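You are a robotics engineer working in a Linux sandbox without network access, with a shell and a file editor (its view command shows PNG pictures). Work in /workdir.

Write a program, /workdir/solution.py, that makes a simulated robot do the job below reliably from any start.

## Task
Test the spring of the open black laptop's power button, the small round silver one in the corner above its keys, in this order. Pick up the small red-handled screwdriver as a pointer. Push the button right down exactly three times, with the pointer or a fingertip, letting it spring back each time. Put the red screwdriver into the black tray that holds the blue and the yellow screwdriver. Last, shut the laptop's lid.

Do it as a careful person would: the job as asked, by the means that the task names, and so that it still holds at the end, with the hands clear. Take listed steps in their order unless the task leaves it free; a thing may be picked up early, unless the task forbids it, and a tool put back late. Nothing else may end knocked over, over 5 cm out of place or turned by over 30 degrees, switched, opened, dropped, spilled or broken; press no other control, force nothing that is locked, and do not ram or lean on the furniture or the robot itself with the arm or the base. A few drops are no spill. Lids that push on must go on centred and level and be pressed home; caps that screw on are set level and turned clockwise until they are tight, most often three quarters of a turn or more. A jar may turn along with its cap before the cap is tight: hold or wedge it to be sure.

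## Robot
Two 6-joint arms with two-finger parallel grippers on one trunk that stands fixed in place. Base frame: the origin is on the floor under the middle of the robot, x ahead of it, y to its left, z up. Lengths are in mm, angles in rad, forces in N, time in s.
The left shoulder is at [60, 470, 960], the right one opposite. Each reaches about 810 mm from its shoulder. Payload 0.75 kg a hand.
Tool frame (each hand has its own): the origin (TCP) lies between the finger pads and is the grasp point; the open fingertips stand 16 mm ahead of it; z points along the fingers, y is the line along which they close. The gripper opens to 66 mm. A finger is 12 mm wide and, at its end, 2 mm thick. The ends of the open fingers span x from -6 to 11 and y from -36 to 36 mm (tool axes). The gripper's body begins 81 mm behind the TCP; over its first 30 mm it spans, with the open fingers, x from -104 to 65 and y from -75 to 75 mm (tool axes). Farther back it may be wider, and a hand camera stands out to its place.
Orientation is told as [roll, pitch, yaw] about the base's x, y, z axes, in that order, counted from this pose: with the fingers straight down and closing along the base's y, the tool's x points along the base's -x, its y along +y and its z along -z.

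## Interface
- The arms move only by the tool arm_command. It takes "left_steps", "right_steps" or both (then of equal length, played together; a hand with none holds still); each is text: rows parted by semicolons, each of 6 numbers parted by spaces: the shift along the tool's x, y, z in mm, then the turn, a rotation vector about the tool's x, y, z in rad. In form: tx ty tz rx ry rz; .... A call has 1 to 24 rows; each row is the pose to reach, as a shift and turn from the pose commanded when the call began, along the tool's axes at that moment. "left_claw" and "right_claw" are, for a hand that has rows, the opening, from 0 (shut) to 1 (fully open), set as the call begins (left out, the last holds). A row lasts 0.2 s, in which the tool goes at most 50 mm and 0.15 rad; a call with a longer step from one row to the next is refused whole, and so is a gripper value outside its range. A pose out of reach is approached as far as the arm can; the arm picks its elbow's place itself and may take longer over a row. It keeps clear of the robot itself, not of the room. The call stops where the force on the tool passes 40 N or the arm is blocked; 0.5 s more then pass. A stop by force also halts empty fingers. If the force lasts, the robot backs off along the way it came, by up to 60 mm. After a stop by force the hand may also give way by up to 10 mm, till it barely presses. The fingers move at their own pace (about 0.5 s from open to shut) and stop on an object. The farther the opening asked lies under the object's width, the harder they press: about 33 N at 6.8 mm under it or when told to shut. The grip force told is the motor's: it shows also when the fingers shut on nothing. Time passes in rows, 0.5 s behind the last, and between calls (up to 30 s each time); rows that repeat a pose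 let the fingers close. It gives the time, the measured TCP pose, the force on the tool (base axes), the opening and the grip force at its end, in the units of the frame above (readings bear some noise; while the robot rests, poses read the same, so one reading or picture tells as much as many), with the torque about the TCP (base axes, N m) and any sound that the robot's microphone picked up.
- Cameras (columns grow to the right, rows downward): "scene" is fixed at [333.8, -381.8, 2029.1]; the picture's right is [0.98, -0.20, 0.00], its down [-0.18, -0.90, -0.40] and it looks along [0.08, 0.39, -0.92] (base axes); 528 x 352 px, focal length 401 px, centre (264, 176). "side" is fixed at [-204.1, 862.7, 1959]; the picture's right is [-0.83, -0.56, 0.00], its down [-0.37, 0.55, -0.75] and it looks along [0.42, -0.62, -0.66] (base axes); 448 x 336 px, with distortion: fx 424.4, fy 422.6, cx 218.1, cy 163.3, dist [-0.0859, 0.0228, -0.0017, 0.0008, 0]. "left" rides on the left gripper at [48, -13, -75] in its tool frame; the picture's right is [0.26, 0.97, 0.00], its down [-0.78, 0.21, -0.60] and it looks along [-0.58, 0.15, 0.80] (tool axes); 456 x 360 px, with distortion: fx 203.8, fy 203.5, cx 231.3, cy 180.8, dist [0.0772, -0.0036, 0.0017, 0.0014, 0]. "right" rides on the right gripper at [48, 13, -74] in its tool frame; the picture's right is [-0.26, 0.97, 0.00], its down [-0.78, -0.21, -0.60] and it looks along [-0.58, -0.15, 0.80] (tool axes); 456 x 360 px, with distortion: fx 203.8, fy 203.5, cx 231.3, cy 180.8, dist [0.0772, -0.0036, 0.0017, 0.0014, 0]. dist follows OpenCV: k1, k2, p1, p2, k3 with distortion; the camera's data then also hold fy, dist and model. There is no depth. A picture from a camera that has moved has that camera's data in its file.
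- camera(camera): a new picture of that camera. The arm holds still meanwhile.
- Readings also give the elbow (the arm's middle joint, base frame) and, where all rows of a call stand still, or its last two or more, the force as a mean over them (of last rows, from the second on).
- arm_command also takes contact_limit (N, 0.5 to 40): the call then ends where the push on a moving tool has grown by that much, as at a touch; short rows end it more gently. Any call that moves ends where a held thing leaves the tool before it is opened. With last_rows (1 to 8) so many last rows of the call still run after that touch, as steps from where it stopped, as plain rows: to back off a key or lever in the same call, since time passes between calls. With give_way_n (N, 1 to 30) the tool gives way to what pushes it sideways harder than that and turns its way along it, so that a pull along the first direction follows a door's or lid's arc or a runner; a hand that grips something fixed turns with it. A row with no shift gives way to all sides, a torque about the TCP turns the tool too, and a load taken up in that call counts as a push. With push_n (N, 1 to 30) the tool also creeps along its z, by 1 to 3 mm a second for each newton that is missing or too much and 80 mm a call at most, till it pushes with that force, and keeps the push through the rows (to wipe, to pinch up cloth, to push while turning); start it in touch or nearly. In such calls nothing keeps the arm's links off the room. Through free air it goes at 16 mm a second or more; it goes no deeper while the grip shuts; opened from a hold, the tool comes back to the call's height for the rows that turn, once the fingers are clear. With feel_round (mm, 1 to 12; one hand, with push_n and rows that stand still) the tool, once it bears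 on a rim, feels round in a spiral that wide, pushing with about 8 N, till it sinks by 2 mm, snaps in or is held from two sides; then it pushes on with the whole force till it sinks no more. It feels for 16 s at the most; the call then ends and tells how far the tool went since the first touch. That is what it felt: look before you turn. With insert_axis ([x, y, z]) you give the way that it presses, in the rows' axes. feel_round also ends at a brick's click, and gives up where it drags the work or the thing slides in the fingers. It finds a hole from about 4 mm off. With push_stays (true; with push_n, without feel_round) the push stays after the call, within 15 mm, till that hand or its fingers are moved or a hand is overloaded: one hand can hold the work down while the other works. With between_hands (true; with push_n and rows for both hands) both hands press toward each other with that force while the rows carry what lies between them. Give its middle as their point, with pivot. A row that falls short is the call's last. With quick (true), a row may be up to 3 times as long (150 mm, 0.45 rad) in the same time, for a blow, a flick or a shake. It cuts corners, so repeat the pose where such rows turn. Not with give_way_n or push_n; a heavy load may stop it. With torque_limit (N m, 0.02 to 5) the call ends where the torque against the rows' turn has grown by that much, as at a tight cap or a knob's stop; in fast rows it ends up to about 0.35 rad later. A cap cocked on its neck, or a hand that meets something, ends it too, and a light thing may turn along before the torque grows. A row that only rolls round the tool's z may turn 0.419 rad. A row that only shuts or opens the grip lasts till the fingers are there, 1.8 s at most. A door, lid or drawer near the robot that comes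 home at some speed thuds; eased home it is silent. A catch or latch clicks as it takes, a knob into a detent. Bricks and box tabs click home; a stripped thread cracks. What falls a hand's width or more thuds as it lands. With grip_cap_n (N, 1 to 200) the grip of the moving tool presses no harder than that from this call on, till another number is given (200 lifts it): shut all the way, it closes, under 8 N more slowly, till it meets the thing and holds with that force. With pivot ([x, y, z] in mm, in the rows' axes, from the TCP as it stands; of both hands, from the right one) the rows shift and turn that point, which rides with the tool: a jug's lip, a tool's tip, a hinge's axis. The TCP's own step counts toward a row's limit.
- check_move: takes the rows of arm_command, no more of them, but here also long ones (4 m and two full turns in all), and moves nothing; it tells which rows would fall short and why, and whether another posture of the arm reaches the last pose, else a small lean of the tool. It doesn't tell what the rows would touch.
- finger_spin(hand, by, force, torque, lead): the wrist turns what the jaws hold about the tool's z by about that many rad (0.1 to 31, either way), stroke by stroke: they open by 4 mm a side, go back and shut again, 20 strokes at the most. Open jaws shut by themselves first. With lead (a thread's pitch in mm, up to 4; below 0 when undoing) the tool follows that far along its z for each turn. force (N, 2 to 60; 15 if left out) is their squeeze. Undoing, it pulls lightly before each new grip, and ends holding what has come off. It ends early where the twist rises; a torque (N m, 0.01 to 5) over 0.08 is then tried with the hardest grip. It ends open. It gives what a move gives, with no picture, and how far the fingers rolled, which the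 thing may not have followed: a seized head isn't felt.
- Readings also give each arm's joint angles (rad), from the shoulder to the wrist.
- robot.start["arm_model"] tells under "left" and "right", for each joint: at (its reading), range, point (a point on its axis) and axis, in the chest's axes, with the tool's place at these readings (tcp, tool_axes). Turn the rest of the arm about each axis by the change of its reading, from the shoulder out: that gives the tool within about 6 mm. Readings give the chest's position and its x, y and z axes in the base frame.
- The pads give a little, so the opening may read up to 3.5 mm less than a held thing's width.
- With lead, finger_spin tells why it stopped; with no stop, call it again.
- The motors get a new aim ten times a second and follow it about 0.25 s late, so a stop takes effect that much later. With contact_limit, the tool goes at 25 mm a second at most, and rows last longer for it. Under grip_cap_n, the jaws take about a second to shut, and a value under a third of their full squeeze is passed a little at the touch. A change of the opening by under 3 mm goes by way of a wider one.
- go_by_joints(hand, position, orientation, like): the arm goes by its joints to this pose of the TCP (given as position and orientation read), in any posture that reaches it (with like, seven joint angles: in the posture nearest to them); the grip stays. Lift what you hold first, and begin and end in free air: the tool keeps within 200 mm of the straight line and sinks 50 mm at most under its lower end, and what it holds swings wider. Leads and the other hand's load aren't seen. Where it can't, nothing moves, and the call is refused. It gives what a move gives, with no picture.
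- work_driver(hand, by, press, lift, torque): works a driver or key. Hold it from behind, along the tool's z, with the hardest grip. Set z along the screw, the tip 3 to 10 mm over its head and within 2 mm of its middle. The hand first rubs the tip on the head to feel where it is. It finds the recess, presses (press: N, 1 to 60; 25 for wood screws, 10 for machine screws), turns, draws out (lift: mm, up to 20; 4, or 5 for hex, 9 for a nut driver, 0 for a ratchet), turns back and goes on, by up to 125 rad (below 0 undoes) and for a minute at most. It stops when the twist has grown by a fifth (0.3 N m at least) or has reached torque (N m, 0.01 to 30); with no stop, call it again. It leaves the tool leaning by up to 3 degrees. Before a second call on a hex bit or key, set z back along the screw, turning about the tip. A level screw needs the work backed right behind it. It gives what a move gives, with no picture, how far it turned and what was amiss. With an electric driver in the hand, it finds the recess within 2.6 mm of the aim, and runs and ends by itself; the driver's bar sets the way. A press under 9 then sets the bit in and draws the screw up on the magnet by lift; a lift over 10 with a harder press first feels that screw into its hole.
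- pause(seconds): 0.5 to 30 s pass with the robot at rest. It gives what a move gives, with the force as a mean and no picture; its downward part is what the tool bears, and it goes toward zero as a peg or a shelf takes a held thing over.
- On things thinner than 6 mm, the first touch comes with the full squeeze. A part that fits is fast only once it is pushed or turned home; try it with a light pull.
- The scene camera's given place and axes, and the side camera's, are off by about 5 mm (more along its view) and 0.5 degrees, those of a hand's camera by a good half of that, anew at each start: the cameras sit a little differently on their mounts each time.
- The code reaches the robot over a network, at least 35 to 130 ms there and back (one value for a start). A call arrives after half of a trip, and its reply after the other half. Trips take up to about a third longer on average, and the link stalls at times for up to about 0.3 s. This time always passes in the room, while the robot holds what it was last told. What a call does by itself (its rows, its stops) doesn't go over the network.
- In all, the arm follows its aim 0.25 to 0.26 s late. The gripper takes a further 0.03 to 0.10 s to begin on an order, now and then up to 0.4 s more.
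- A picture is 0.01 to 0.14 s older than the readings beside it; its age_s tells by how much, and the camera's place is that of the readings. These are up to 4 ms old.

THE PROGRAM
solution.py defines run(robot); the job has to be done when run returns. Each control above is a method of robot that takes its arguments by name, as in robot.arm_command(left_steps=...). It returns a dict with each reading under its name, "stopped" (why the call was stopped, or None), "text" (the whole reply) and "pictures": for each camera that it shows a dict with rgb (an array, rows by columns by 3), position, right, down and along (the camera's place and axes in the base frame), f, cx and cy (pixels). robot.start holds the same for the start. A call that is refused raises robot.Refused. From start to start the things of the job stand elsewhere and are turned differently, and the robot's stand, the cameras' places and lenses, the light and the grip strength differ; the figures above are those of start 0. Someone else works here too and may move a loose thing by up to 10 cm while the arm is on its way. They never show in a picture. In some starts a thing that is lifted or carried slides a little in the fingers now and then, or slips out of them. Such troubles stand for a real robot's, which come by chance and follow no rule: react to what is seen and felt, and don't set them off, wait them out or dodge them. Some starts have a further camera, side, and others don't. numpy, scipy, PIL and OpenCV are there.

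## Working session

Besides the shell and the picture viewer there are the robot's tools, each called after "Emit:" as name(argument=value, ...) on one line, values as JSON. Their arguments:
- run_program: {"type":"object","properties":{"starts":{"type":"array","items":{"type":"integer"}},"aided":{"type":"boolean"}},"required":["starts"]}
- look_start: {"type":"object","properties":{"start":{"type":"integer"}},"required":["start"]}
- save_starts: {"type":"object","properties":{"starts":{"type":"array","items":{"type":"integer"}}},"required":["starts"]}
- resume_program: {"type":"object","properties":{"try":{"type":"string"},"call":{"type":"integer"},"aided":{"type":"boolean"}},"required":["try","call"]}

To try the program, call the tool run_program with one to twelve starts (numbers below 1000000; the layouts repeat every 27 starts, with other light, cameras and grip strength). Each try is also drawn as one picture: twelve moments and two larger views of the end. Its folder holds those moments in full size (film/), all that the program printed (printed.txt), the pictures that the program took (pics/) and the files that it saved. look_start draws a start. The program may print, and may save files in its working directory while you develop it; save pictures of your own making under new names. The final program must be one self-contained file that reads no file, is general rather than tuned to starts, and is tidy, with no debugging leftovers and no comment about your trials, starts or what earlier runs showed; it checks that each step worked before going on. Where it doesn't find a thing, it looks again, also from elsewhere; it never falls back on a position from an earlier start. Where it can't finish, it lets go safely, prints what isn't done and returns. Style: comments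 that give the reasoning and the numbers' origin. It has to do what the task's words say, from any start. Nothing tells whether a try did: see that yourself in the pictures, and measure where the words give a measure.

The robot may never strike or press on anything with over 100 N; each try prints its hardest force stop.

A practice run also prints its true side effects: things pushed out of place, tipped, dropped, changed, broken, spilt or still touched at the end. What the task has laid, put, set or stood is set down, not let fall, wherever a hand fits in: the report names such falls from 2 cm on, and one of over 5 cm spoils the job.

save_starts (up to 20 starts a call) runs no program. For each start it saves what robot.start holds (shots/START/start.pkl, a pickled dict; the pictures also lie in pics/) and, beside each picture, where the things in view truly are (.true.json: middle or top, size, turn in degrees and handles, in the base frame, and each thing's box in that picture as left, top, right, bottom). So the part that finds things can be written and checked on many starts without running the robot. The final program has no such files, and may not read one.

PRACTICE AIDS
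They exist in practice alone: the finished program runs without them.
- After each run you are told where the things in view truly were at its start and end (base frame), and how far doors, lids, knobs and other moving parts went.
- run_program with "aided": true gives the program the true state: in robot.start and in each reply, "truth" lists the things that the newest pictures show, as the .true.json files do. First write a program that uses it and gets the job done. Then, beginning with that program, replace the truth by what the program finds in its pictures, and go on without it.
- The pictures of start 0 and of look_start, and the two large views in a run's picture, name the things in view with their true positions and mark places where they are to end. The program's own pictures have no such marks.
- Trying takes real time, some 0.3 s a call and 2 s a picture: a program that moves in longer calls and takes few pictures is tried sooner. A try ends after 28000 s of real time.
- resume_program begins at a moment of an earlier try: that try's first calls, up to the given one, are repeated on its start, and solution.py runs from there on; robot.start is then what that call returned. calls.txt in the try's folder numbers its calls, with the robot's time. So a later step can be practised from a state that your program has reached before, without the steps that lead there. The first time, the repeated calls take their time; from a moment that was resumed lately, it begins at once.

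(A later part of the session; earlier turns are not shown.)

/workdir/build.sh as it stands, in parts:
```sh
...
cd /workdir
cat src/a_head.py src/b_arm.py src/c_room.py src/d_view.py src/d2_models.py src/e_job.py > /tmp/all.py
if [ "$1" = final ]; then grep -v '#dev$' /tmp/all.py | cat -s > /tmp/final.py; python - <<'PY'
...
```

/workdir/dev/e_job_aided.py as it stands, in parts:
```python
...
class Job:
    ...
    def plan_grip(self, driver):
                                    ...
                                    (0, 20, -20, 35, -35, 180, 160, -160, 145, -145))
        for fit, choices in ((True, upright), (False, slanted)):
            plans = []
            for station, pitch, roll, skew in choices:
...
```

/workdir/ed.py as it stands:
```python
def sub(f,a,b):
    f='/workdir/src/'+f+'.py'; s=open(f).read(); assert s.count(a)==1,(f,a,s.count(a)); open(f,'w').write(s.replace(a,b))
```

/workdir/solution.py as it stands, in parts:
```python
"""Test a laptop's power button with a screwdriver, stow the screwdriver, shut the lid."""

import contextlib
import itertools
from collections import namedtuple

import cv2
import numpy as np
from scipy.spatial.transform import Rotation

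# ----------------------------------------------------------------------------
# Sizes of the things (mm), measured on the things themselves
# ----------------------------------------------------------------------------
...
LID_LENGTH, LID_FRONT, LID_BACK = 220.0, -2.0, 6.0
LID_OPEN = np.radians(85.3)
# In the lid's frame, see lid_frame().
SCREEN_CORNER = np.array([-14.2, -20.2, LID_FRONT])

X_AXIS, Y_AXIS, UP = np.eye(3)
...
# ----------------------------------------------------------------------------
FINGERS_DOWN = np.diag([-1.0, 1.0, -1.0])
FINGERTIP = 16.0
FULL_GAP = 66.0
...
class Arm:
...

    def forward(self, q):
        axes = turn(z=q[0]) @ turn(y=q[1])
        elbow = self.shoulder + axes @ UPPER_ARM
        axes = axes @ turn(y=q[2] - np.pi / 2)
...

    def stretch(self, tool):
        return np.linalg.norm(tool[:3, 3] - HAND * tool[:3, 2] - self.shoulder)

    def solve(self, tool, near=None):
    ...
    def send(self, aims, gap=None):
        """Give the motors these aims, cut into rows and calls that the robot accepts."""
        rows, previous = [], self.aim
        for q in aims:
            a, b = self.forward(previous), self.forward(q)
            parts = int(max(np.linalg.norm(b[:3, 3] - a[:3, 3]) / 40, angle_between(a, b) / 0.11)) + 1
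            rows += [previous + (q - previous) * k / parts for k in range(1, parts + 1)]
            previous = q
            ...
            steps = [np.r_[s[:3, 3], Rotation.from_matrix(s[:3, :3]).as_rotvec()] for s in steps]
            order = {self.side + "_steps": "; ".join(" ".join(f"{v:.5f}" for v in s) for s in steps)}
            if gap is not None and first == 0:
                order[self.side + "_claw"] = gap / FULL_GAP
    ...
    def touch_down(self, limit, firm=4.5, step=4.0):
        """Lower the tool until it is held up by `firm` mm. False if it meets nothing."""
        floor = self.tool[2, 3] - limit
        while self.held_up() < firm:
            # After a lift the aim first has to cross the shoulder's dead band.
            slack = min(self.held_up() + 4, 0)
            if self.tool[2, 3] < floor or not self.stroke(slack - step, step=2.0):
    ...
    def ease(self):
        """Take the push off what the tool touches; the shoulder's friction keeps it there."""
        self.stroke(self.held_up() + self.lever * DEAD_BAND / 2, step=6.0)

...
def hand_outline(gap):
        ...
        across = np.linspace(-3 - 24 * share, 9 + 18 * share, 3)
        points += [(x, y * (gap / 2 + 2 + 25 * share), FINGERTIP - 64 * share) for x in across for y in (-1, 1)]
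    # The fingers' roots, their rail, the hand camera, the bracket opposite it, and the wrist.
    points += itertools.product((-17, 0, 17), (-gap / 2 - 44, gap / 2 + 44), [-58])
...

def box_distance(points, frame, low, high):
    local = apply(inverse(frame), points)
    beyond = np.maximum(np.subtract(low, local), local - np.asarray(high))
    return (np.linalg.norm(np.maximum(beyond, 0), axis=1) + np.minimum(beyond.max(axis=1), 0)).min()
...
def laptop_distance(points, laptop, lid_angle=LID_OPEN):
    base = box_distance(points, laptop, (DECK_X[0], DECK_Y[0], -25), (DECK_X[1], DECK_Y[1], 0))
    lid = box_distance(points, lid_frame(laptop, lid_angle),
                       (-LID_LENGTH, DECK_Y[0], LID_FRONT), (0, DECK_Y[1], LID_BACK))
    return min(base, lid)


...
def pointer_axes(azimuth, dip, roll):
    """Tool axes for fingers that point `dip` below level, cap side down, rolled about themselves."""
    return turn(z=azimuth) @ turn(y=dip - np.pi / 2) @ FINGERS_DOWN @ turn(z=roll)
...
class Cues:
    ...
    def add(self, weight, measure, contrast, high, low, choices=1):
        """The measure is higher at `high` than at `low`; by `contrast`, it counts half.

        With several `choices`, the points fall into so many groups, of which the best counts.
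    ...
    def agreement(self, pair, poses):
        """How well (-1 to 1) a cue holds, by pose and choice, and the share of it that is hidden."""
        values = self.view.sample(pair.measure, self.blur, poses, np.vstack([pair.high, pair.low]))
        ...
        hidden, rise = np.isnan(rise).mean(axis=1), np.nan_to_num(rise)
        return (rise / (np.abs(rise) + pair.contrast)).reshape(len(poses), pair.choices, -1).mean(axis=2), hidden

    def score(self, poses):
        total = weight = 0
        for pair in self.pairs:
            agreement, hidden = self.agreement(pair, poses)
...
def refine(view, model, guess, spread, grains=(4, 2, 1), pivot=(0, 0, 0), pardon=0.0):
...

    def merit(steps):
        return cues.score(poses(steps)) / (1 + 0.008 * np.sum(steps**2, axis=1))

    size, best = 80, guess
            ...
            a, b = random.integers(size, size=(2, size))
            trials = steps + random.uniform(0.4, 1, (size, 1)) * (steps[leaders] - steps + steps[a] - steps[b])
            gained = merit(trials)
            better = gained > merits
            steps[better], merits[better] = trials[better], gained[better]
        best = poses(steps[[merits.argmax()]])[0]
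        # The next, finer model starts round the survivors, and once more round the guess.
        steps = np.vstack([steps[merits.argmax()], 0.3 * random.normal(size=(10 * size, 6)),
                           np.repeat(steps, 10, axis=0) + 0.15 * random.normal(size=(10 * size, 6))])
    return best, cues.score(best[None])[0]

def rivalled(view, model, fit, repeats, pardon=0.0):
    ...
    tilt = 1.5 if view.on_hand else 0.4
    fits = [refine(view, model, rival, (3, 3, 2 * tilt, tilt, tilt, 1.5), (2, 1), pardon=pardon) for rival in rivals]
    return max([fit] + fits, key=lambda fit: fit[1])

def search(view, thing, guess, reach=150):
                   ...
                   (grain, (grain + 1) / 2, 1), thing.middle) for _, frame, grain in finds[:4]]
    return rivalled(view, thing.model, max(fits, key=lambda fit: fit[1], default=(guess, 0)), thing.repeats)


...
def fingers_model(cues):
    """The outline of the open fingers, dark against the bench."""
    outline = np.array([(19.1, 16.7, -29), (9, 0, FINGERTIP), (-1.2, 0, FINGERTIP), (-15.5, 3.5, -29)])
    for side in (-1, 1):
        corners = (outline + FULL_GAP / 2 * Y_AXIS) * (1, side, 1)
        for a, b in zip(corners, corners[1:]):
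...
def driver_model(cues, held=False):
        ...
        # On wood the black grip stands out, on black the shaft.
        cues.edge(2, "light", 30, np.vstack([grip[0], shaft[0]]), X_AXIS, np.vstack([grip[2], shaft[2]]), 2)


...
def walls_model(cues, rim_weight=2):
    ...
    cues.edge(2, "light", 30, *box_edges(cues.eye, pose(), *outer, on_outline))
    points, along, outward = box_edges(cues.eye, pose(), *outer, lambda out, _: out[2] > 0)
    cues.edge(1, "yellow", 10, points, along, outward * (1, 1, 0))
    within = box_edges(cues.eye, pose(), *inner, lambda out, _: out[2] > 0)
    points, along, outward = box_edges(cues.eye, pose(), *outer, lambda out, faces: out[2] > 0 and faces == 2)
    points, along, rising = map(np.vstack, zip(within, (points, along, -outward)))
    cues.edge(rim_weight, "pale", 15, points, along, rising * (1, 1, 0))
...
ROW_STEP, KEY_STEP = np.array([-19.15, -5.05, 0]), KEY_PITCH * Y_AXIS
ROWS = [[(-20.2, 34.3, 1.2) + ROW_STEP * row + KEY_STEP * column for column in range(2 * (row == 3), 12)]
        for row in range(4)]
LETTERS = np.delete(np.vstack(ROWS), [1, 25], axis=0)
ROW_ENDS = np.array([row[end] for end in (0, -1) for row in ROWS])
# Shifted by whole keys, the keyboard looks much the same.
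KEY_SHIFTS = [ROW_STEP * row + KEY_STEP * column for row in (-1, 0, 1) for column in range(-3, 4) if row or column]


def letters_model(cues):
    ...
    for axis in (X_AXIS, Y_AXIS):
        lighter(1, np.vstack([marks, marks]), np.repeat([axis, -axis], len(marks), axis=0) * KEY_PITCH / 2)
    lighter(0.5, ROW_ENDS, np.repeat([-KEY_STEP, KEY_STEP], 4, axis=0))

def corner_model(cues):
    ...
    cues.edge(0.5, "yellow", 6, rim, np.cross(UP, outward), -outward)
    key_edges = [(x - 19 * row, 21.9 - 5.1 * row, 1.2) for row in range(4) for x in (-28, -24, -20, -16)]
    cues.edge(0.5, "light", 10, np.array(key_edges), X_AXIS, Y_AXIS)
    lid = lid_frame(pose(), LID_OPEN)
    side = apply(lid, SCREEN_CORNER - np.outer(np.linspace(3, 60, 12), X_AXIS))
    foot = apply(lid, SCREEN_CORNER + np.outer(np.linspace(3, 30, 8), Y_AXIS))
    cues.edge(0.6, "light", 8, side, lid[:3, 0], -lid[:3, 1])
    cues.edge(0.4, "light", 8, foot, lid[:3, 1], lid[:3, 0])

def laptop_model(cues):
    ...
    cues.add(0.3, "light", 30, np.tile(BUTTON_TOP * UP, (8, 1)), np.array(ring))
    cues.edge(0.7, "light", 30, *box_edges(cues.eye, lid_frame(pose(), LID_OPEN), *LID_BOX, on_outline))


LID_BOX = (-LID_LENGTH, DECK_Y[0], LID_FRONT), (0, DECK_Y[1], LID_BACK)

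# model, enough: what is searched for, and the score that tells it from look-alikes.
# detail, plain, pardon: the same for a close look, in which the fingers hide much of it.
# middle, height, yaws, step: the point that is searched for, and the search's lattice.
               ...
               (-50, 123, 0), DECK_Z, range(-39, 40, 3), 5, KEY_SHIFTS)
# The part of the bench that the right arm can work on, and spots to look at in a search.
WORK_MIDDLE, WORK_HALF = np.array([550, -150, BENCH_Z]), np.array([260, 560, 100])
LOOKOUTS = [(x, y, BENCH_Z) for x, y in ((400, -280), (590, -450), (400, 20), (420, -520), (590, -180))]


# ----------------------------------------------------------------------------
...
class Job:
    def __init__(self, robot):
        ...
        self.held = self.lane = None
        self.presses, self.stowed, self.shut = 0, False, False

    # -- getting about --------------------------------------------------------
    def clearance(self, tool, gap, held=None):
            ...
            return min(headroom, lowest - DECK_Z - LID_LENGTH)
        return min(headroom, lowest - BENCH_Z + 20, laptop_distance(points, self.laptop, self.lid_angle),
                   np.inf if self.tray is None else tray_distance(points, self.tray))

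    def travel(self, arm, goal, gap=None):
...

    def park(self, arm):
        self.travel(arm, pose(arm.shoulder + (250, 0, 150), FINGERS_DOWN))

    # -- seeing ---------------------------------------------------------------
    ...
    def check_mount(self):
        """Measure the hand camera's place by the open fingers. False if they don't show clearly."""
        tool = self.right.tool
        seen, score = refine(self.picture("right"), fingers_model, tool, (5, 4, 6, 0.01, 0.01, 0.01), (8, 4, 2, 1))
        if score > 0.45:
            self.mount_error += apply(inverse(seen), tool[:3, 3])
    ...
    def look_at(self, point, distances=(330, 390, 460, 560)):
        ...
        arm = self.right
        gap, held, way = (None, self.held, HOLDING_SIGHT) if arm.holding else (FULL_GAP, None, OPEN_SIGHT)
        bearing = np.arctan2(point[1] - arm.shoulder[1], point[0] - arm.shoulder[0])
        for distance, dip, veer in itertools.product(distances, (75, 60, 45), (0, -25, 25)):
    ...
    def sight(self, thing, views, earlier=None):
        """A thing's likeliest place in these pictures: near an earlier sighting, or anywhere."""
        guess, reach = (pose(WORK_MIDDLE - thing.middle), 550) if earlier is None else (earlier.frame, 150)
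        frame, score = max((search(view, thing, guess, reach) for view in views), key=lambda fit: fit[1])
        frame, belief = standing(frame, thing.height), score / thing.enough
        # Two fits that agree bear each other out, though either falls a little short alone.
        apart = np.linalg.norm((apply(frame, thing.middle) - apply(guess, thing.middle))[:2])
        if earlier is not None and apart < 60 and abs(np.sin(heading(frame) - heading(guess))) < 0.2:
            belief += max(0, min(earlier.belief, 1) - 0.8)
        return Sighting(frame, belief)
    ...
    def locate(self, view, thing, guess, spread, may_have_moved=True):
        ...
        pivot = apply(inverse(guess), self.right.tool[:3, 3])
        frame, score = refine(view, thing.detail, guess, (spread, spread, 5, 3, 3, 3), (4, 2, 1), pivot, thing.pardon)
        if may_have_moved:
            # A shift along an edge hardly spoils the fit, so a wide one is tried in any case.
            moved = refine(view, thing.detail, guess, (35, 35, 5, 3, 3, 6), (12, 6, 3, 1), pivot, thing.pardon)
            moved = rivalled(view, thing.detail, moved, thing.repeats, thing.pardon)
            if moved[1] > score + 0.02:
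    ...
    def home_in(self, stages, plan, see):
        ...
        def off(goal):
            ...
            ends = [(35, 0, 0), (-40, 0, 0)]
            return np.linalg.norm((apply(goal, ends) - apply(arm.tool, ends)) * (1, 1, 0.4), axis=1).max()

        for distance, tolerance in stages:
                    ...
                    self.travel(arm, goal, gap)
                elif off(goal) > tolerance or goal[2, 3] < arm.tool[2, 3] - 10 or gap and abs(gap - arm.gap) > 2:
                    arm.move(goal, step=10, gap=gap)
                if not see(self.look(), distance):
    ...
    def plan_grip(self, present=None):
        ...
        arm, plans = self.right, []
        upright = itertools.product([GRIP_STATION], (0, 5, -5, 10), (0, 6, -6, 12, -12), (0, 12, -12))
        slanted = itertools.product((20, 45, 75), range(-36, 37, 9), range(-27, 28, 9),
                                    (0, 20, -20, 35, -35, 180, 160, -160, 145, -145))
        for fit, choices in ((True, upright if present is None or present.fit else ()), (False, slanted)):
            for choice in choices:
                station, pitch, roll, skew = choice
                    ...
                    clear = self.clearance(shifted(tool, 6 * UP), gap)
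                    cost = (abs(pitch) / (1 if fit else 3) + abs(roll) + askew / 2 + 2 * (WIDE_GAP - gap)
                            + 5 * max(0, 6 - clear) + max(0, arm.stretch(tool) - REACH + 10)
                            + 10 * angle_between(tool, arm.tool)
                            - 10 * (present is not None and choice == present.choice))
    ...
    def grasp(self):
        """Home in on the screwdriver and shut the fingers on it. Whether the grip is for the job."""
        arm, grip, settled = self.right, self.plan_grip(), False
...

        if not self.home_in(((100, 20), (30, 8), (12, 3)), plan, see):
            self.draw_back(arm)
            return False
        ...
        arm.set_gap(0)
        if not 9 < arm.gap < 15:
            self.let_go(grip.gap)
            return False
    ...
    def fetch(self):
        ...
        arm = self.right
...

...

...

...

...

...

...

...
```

```bash
cd /workdir && cat > /tmp/polish.py <<'P'
import sys; sys.path.insert(0,'/workdir')
from ed import sub
# ---------------- head
sub('a_head','''"""Test a laptop's power button with a screwdriver, stow the screwdriver, shut the lid."""
''','''"""Test a laptop's power button with a screwdriver, stow the screwdriver, shut the lid.

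Things are found by fitting models of their edges and colours to the pictures. The fixed
cameras give their rough places. The arms' readings are some degrees off, so the right hand
then homes in by its own camera, which sees the thing and the fingers together.

The right hand takes the red screwdriver, presses the button with its cap till three clicks
are heard, and lays it into the tray. The left hand pushes the lid down from behind.

Lengths are in mm, forces in N and angles in rad, unless degrees are named.
"""
''')
sub('a_head','# Sizes of the things (mm), measured on the things themselves','# Sizes of the things, measured in close pictures of them')
# ---------------- arm
sub('b_arm','''FINGERS_DOWN = np.diag([-1.0, 1.0, -1.0])
FINGERTIP''','''# From the robot's description: the tool's axes at zero orientation, how far the fingertips
# stand ahead of the TCP, and the full opening.
FINGERS_DOWN = np.diag([-1.0, 1.0, -1.0])
FINGERTIP''')
sub('b_arm','''        rows, previous = [], self.aim
        for q in aims:
            a, b = self.forward(previous), self.forward(q)
            parts = int(max(np.linalg.norm(b[:3, 3] - a[:3, 3]) / 40, angle_between(a, b) / 0.11)) + 1
''','''        # The robot takes 50 mm and 0.15 rad a row and 24 rows a call; these keep a margin.
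        rows, previous = [], self.aim
        for q in aims:
            a, b = self.forward(previous), self.forward(q)
            way = np.linalg.norm(b[:3, 3] - a[:3, 3])
            parts = int(max(way / 40, angle_between(a, b) / 0.11)) + 1
''')
sub('b_arm','''            order = {self.side + "_steps": "; ".join(" ".join(f"{v:.5f}" for v in s) for s in steps)}
''','''            text = "; ".join(" ".join(f"{value:.5f}" for value in step) for step in steps)
            order = {self.side + "_steps": text}
''')
sub('b_arm','''    def forward(self, q):
''','''    def forward(self, q):
        """The tool pose at these joint angles."""
''')
sub('b_arm','''    def stretch(self, tool):
''','''    def stretch(self, tool):
        """The distance from the shoulder to the wrist at a tool pose."""
''')
sub('b_arm','''        """Lower the tool until it is held up by `firm` mm. False if it meets nothing."""
''','''        """Lower the tool until it is held up by `firm` mm. False if it meets nothing.

        The joints' lag tells a touch of 1 to 2 N, which the force reading's friction hides.
        """
''')
sub('b_arm','''        """Take the push off what the tool touches; the shoulder's friction keeps it there."""
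''','''        """Take the push off what the tool touches; the shoulder's friction keeps it there."""
''')
# ---------------- room
sub('c_room','''        points += [(x, y * (gap / 2 + 2 + 25 * share), FINGERTIP - 64 * share) for x in across for y in (-1, 1)]
''','''        out = gap / 2 + 2 + 25 * share
        points += itertools.product(across, (-out, out), [FINGERTIP - 64 * share])
''')
sub('c_room','''    """Tool axes for fingers that point `dip` below level, cap side down, rolled about themselves."""''',
'''    """Tool axes for fingers that point `dip` below level, cap side down, and then rolled."""''')
sub('c_room','''def box_distance(points, frame, low, high):
''','''def box_distance(points, frame, low, high):
    """The least distance from the points to a box; below 0 if one is inside it."""
''')
# ---------------- view
sub('d_view','''        """How well (-1 to 1) a cue holds, by pose and choice, and the share of it that is hidden."""''',
'''        """How well (-1 to 1) a cue holds, by pose and choice, and its hidden share."""''')
sub('d_view','''        return (rise / (np.abs(rise) + pair.contrast)).reshape(len(poses), pair.choices, -1).mean(axis=2), hidden
''','''        # Bounded, so that a few glaring edges cannot outweigh many missing ones.
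        votes = rise / (np.abs(rise) + pair.contrast)
        return votes.reshape(len(poses), pair.choices, -1).mean(axis=2), hidden
''')
sub('d_view','''        """The measure is higher at `high` than at `low`; by `contrast`, it counts half.
''','''        """The measure is higher at `high` than at `low`; by `contrast` grey levels it counts half.
''')
sub('d_view','''    def score(self, poses):
''','''    def score(self, poses):
        """The cues' weighted agreement for each pose: about 0 for a chance fit, 1 at best."""
''')
sub('d_view','''    def merit(steps):
        return''','''    def merit(steps):
        # A slight pull toward the guess settles what the picture leaves open.
        return''')
sub('d_view','''            trials = steps + random.uniform(0.4, 1, (size, 1)) * (steps[leaders] - steps + steps[a] - steps[b])
            gained = merit(trials)
            better = gained > merits
            steps[better], merits[better] = trials[better], gained[better]
''','''            drift = steps[leaders] - steps + steps[a] - steps[b]
            offspring = steps + random.uniform(0.4, 1, (size, 1)) * drift
            gained = merit(offspring)
            better = gained > merits
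            steps[better], merits[better] = offspring[better], gained[better]
''')
sub('d_view','''        steps = np.vstack([steps[merits.argmax()], 0.3 * random.normal(size=(10 * size, 6)),
                           np.repeat(steps, 10, axis=0) + 0.15 * random.normal(size=(10 * size, 6))])
''','''        scatter = random.normal(size=(2, 10 * size, 6))
        steps = np.vstack([steps[merits.argmax()], 0.3 * scatter[0],
                           np.repeat(steps, 10, axis=0) + 0.15 * scatter[1]])
''')
sub('d_view','''    fits = [refine(view, model, rival, (3, 3, 2 * tilt, tilt, tilt, 1.5), (2, 1), pardon=pardon) for rival in rivals]
''','''    spread = (3, 3, 2 * tilt, tilt, tilt, 1.5)
    fits = [refine(view, model, rival, spread, (2, 1), pardon=pardon) for rival in rivals]
''')
sub('d_view','''    return rivalled(view, thing.model, max(fits, key=lambda fit: fit[1], default=(guess, 0)), thing.repeats)
''','''    best = max(fits, key=lambda fit: fit[1], default=(guess, 0))
    return rivalled(view, thing.model, best, thing.repeats)
''')
# ---------------- models
sub('d2_models','''    outline = np.array([(19.1, 16.7, -29), (9, 0, FINGERTIP), (-1.2, 0, FINGERTIP), (-15.5, 3.5, -29)])
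''','''    outline = np.array([(19.1, 16.7, -29), (9, 0, FINGERTIP),
                        (-1.2, 0, FINGERTIP), (-15.5, 3.5, -29)])
''')
sub('d2_models','''        cues.edge(2, "light", 30, np.vstack([grip[0], shaft[0]]), X_AXIS, np.vstack([grip[2], shaft[2]]), 2)
''','''        points, rising = np.vstack([grip[0], shaft[0]]), np.vstack([grip[2], shaft[2]])
        cues.edge(2, "light", 30, points, X_AXIS, rising, choices=2)
''')
sub('d2_models','''    points, along, outward = box_edges(cues.eye, pose(), *outer, lambda out, faces: out[2] > 0 and faces == 2)
''','''    points, along, outward = box_edges(cues.eye, pose(), *outer,
                                       lambda out, faces: out[2] > 0 and faces == 2)
''')
sub('d2_models','''ROWS = [[(-20.2, 34.3, 1.2) + ROW_STEP * row + KEY_STEP * column for column in range(2 * (row == 3), 12)]
        for row in range(4)]
''','''ROWS = [[(-20.2, 34.3, 1.2) + ROW_STEP * row + KEY_STEP * column for column in range(first, 12)]
        for row, first in enumerate((0, 0, 0, 2))]
''')
sub('d2_models','''KEY_SHIFTS = [ROW_STEP * row + KEY_STEP * column for row in (-1, 0, 1) for column in range(-3, 4) if row or column]
''','''KEY_SHIFTS = [ROW_STEP * row + KEY_STEP * column
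              for row in (-1, 0, 1) for column in range(-3, 4) if row or column]
''')
sub('d2_models','''        lighter(1, np.vstack([marks, marks]), np.repeat([axis, -axis], len(marks), axis=0) * KEY_PITCH / 2)
''','''        to_gaps = np.repeat([axis, -axis], len(marks), axis=0) * KEY_PITCH / 2
        lighter(1, np.vstack([marks, marks]), to_gaps)
''')
sub('d2_models','''    key_edges = [(x - 19 * row, 21.9 - 5.1 * row, 1.2) for row in range(4) for x in (-28, -24, -20, -16)]
''','''    key_edges = [(x - 19 * row, 21.9 - 5.1 * row, 1.2)
                 for row in range(4) for x in (-28, -24, -20, -16)]
''')
sub('d2_models','''    cues.edge(0.7, "light", 30, *box_edges(cues.eye, lid_frame(pose(), LID_OPEN), *LID_BOX, on_outline))


LID_BOX = (-LID_LENGTH, DECK_Y[0], LID_FRONT), (0, DECK_Y[1], LID_BACK)

''','''    lid = lid_frame(pose(), LID_OPEN)
    cues.edge(0.7, "light", 30, *box_edges(cues.eye, lid, *LID_BOX, on_outline))


''')
sub('a_head','''LID_OPEN = np.radians(85.3)
# In the lid's frame, see lid_frame().
''','''LID_OPEN = np.radians(85.3)
# In the lid's frame, see lid_frame().
LID_BOX = (-LID_LENGTH, DECK_Y[0], LID_FRONT), (0, DECK_Y[1], LID_BACK)
''')
sub('c_room','''    lid = box_distance(points, lid_frame(laptop, lid_angle),
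                       (-LID_LENGTH, DECK_Y[0], LID_FRONT), (0, DECK_Y[1], LID_BACK))
    return min(base, lid)
''','''    return min(base, box_distance(points, lid_frame(laptop, lid_angle), *LID_BOX))
''')
sub('d2_models','''# model, enough: what is searched for, and the score that tells it from look-alikes.
''','''# model, enough: what is searched for, and a score that lies between what the thing itself
#     gets in poor light and what the best look-alike in the bench's clutter gets.
''')
sub('d2_models','''# The part of the bench that the right arm can work on, and spots to look at in a search.
''','''# The part of the bench that the right arm can work on, and spots to look at in a search,
# spread so that the hand camera's views of them cover that part.
''')
sub('d2_models','''LOOKOUTS = [(x, y, BENCH_Z) for x, y in ((400, -280), (590, -450), (400, 20), (420, -520), (590, -180))]
''','''LOOKOUTS = [(x, y, BENCH_Z)
            for x, y in ((400, -280), (590, -450), (400, 20), (420, -520), (590, -180))]
''')
# ---------------- job
sub('e_job','''        self.presses, self.stowed, self.shut = 0, False, False
''','''        self.stowed = self.shut = False

    @property
    def presses(self):
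        """The button clicks once each time it goes right down; nothing else in the job clicks."""
        return self.link.clicks
''')
sub('e_job','''        return min(headroom, lowest - BENCH_Z + 20, laptop_distance(points, self.laptop, self.lid_angle),
                   np.inf if self.tray is None else tray_distance(points, self.tray))
''','''        # The bench may be touched, so it counts as 20 mm farther off than it is.
        return min(headroom, lowest - BENCH_Z + 20,
                   laptop_distance(points, self.laptop, self.lid_angle),
                   np.inf if self.tray is None else tray_distance(points, self.tray))
''')
sub('e_job','''    def park(self, arm):
''','''    def park(self, arm):
        """Take the hand to a place ahead of its shoulder, well above all that is on the bench."""
''')
sub('e_job','''        tool = self.right.tool
        seen, score = refine(self.picture("right"), fingers_model, tool, (5, 4, 6, 0.01, 0.01, 0.01), (8, 4, 2, 1))
''','''        tool, spread = self.right.tool, (5, 4, 6, 0.01, 0.01, 0.01)
        seen, score = refine(self.picture("right"), fingers_model, tool, spread, (8, 4, 2, 1))
''')
sub('e_job','''        gap, held, way = (None, self.held, HOLDING_SIGHT) if arm.holding else (FULL_GAP, None, OPEN_SIGHT)
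''','''        gap, held = (None, self.held) if arm.holding else (FULL_GAP, None)
        way = HOLDING_SIGHT if arm.holding else OPEN_SIGHT
''')
sub('e_job','''        guess, reach = (pose(WORK_MIDDLE - thing.middle), 550) if earlier is None else (earlier.frame, 150)
        frame, score = max((search(view, thing, guess, reach) for view in views), key=lambda fit: fit[1])
''','''        # Someone may have moved it by 100 mm since an earlier sighting.
        guess, reach = (earlier.frame, 150) if earlier else (pose(WORK_MIDDLE - thing.middle), 550)
        fits = [search(view, thing, guess, reach) for view in views]
        frame, score = max(fits, key=lambda fit: fit[1])
''')
sub('e_job','''        if earlier is not None and apart < 60 and abs(np.sin(heading(frame) - heading(guess))) < 0.2:
''','''        if earlier and apart < 60 and abs(np.sin(heading(frame) - heading(guess))) < 0.2:
''')
sub('e_job','''        frame, score = refine(view, thing.detail, guess, (spread, spread, 5, 3, 3, 3), (4, 2, 1), pivot, thing.pardon)
''','''
        def fit(spread, twist, grains):
            spreads = (spread, spread, 5, 3, 3, twist)
            return refine(view, thing.detail, guess, spreads, grains, pivot, thing.pardon)

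        frame, score = fit(spread, 3, (4, 2, 1))
''')
sub('e_job','''            moved = refine(view, thing.detail, guess, (35, 35, 5, 3, 3, 6), (12, 6, 3, 1), pivot, thing.pardon)
''','''            moved = fit(35, 6, (12, 6, 3, 1))
''')
sub('e_job','''            return np.linalg.norm((apply(goal, ends) - apply(arm.tool, ends)) * (1, 1, 0.4), axis=1).max()
''','''            errors = (apply(goal, ends) - apply(arm.tool, ends)) * (1, 1, 0.4)
            return np.linalg.norm(errors, axis=1).max()
''')
sub('e_job','''                elif off(goal) > tolerance or goal[2, 3] < arm.tool[2, 3] - 10 or gap and abs(gap - arm.gap) > 2:
''','''                elif (off(goal) > tolerance or goal[2, 3] < arm.tool[2, 3] - 10
                      or gap and abs(gap - arm.gap) > 2):
''')
sub('e_job','''        upright = itertools.product([GRIP_STATION], (0, 5, -5, 10), (0, 6, -6, 12, -12), (0, 12, -12))
''','''        upright = itertools.product([GRIP_STATION], (0, 5, -5, 10), (0, 6, -6, 12, -12),
                                    (0, 12, -12)) if present is None or present.fit else ()
''')
sub('e_job','''        for fit, choices in ((True, upright if present is None or present.fit else ()), (False, slanted)):
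''','''        for fit, choices in ((True, upright), (False, slanted)):
''')
sub('e_job','''                    cost = (abs(pitch) / (1 if fit else 3) + abs(roll) + askew / 2 + 2 * (WIDE_GAP - gap)
                            + 5 * max(0, 6 - clear) + max(0, arm.stretch(tool) - REACH + 10)
''','''                    # In degrees of tilt; a lack of room weighs most, as it ends in a knock.
                    cost = (abs(pitch) / (1 if fit else 3) + abs(roll) + askew / 2
                            + 2 * (WIDE_GAP - gap) + 5 * max(0, 6 - clear)
                            + max(0, arm.stretch(tool) - REACH + 10)
''')
sub('e_job','''        """Home in on the screwdriver and shut the fingers on it. Whether the grip is for the job."""''',
'''        """Home in on the screwdriver and take hold of it. Whether the grip is for the job."""''')
sub('e_job','''        if not self.home_in(((100, 20), (30, 8), (12, 3)), plan, see):
''','''        # The narrow opening leaves 4 mm on either side of the handle, hence the last tolerance.
        if not self.home_in(((100, 20), (30, 8), (12, 3)), plan, see):
''')
sub('e_job','''        if not 9 < arm.gap < 15:
''','''        # The pads may give by 3.5 mm on the 12.6 mm handle.
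        if not 9 < arm.gap < 15:
''')
sub('e_job','''        """Carry the screwdriver just above the bench to where an upright grip has reach and room."""''',
'''        """Carry the screwdriver low over the bench to where an upright grip has reach and room."""''')
sub('e_job','''            choices.append((2 * max(0, short + 30) + 3 * max(0, 50 - room) + 10 * max(0, 10 - on_the_way)
                            + way / 5 + max(0, -shift[0]) / 10, shift))
''','''            cost = (2 * max(0, short + 30) + 3 * max(0, 50 - room) + 10 * max(0, 10 - on_the_way)
                    + way / 5 + max(0, -shift[0]) / 10)
            choices.append((cost, shift))
''')
sub('e_job','''    def pick_up(self):
''','''    def pick_up(self):
        """Get a grip that is fit for the job, and see that the screwdriver comes up with it."""
''')
sub('e_job','''                cost = 3 * abs(pitch) + abs(roll) + 3 * max(0, 12 - clear) + 10 * angle_between(tool, arm.tool)
''','''                # Pitch weighs most: the raised end falls when the fingers open.
                cost = (3 * abs(pitch) + abs(roll) + 3 * max(0, 12 - clear)
                        + 10 * angle_between(tool, arm.tool))
''')
sub('e_job','''        for azimuth, dip, roll in itertools.product(range(40, 86, 3), range(25, 41, 3), range(-50, 1, 5)):
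''','''        attitudes = itertools.product(range(40, 86, 3), range(25, 41, 3), range(-50, 1, 5))
        for azimuth, dip, roll in attitudes:
''')
sub('e_job','''        """Bring the cap over the button and press till the count is full, or it is lost from sight."""''',
'''        """Bring the cap over the button and press till the count is full or sight of it is lost."""''')
sub('e_job','''            """Where the cap bears on the deck: the camera is surer of its bearing than its distance."""''',
'''            """Where the cap rests on the deck, by its bearing: its distance is less sure."""''')
sub('e_job','''        stages = [(90, 15), (50, 9), (20, 5), (0, 2.5)]
''','''        # The last tolerance is well within the button's radius of 6 mm.
        stages = [(90, 15), (50, 9), (20, 5), (0, 2.5)]
''')
sub('e_job','''            before = self.link.clicks
            try:
                if not self.press(height) and see(self.look(), 0):
                    aim = np.clip(cap(above) - landing(), -7, 7)[:2]
                    note("missed", landing(), aim)  #dev
                note("pressed", self.link.clicks, cap(arm.tool))  #dev
                # Left slowly, the button chatters and is pressed again.
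                arm.lift(12, step=60)
                note("lifted", self.link.clicks, cap(arm.tool))  #dev
            finally:
                self.presses += self.link.clicks - before
''','''            # After a miss, the next stroke allows for how far the cap has strayed on its way down.
            if not self.press(height) and see(self.look(), 0):
                aim = np.clip(cap(above) - landing(), -7, 7)[:2]
                note("missed", landing(), aim)  #dev
            note("pressed", self.link.clicks, cap(arm.tool))  #dev
            # Right off the button, so that it springs back; and briskly, so that it cannot chatter.
            arm.lift(12, step=60)
            note("lifted", self.link.clicks, cap(arm.tool))  #dev
''')
sub('e_job','''        arm, before = self.right, self.link.clicks
''','''        arm, before = self.right, self.presses
''')
sub('e_job','''            if self.link.clicks == before and arm.held_up() * arm.stiffness < 2.2:
''','''            if self.presses == before and arm.held_up() * arm.stiffness < 2.2:
''')
sub('e_job','''        return self.link.clicks > before
''','''        return self.presses > before
''')
sub('e_job','''    def test_button(self):
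''','''    def test_button(self):
        """Press till the count is full; each new approach takes its first look from elsewhere."""
''')
sub('e_job','''                tray, _ = refine(view, TRAY.detail, standing(tray, BENCH_Z), (10, 10, 6, 3, 3, 2), (2, 1))
''','''                tray = standing(tray, BENCH_Z)
                tray, _ = refine(view, TRAY.detail, tray, (10, 10, 6, 3, 3, 2), (2, 1))
''')
sub('e_job','''    def see_tray(self, view, distance):
''','''    def see_tray(self, view, distance):
        """Renew the tray's frame from a picture taken on the way in. False if it isn't there."""
''')
sub('e_job','''        return bool(np.all(np.abs(ends[:, :2]) < TRAY_HALF + 3) and np.all(ends[:, 2] < TRAY_HEIGHT - 4))
''','''        return np.all(np.abs(ends[:, :2]) < TRAY_HALF + 3) and np.all(ends[:, 2] < TRAY_HEIGHT - 4)
''')
sub('e_job','''            driver, score = refine(view, DRIVER.detail, tray @ in_tray, (8, 12, 2, 0.01, 1, 5), pivot=DRIVER.middle)
''','''            driver, score = refine(view, DRIVER.detail, tray @ in_tray, (8, 12, 2, 0.01, 1, 5),
                                   pivot=DRIVER.middle)
''')
sub('e_job','''        bears = arm.touch_down(25, firm=13, step=3)
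''','''        # The lid is shut if it bears a firm push, 13 mm of lag or some 10 N, at the deck's height.
        bears = arm.touch_down(25, firm=13, step=3)
''')
sub('e_job','''    def survey(self):
''','''    def survey(self):
        """Find all three things, and a free lane in the tray while the hand's view is free."""
''')
sub('e_job','''        self.persist(self.right, self.use_driver, 8, "the red screwdriver does not stay in the tray")
''','''        self.persist(self.right, self.use_driver, 8, "the red screwdriver does not stay put")
''')
sub('e_job','''            (f"{PRESSES} presses of the button ({self.presses} were heard)", self.presses == PRESSES),
''','''            (f"{PRESSES} presses of the button ({self.presses} heard)", self.presses == PRESSES),
''')
sub('e_job','''def run(robot):
''','''def run(robot):
    """Do the job; if it cannot be finished, let go safely and say what is left."""
''')
P
python /tmp/polish.py && ./build.sh final && awk '{ if (length($0)>100) print FNR": "length($0)": "$0 }' solution.py; grep -n "presses" src/x_dev.py mkresume.py; grep -h "closed\|behind" runs/034*/notes.txt | cut -c1-170 | head -8
```

```text
1603 solution.py
src/x_dev.py:25:            if j: LOG[-1][2]["snap"] = dict({k: getattr(j, k) for k in ("laptop", "tray", "driver", "held", "lane", "presses", "lid_angle", "overlap", "mount_error")},
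[76] behind t=212 at [ 528.7  190.1 1091.4] err [-0.1  0.8 -2.4] ang 0.7 qerr [ 0  2 -1 13  0 -4] bias [  0  -1   2 -11  -1   5] F [-17.6, 5.2, -1.8] gap 0.0
[84] closed True t=248 at [398.9 177.  943.4] err [ 4.   0.8 11.1] ang 3.0 qerr [  9 -27  11 -37 -22  36] bias [  0  -1   2 -11  -1   5] F [-0.3, 9.2, 32.2] gap 0.0
[83] behind t=222 at [ 536.6  229.8 1093.2] err [ 0.3  0.6 -0.6] ang 0.6 qerr [ 1  2 -8 12  3 -9] bias [ 0  1  1 -9  0  6] F [-19.6, 4.5, -4.5] gap 0.0
[92] closed True t=260 at [404.3 214.2 934.9] err [ 1.8 -1.3  2.6] ang 2.1 qerr [  3  -8  14 -37 -23  44] bias [ 0  1  1 -9  0  6] F [-10.1, 5.9, 21.3] gap 0.0
[85] behind t=230 at [ 524.1  179.8 1092. ] err [-0.3  1.  -1.8] ang 0.5 qerr [ 1  2 -2 11  0 -4] bias [  1   2  -2 -10   1   4] F [-18.5, 5.8, -3.8] gap 0.0
[94] closed True t=268 at [391.4 165.1 933.3] err [ 0.9 -0.5  1. ] ang 1.8 qerr [  4  -5  17 -41 -23  48] bias [  1   2  -2 -10   1   4] F [-1.0, 6.4, 23.7] gap 0.0
[102] behind t=260 at [ 586.6  231.  1091.2] err [-0.4  0.4 -2.6] ang 1.0 qerr [ -1   1  -1  14   1 -12] bias [ 0 -1  1 -3  0  6] F [-23.9, 3.9, -6.0] gap 0.0
[110] closed True t=297 at [453.8 216.9 936.8] err [ 0.7 -0.3  4.5] ang 1.8 qerr [  3 -14  15 -27 -16  33] bias [ 0 -1  1 -3  0  6] F [0.4, 6.5, 22.7] gap 0.0
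```

```bash
cd /workdir && python - <<'P'
import glob,re,numpy as np
v=[]
for f in sorted(glob.glob('/workdir/runs/0[23]*/notes.txt')):
    if int(f.split('/')[-2][:3])<29: continue
    for m in re.finditer(r'closed (\w+) t=\d+ at \[([^\]]*)\] err \[([^\]]*)\]',open(f).read()):
        e=[float(x) for x in m.group(3).split()]
        v.append((e[2],m.group(1),f.split('/')[-2]))
v.sort()
z=np.array([x[0] for x in v]); print(len(z),z.mean(),z.std()); print(v[:4]); print(v[-6:])
P
```

```text
63 -0.13809523809523772 7.118819872133448
[(-24.7, 'True', '029_start217'), (-24.5, 'True', '029_start217'), (-24.5, 'True', '029_start217'), (-7.4, 'True', '033_start123')]
[(9.0, 'True', '032_start101'), (9.1, 'True', '031_start102'), (9.3, 'True', '033_start129'), (11.1, 'True', '034_start136'), (11.5, 'True', '031_start109'), (11.6, 'True', '030_start217')]
```

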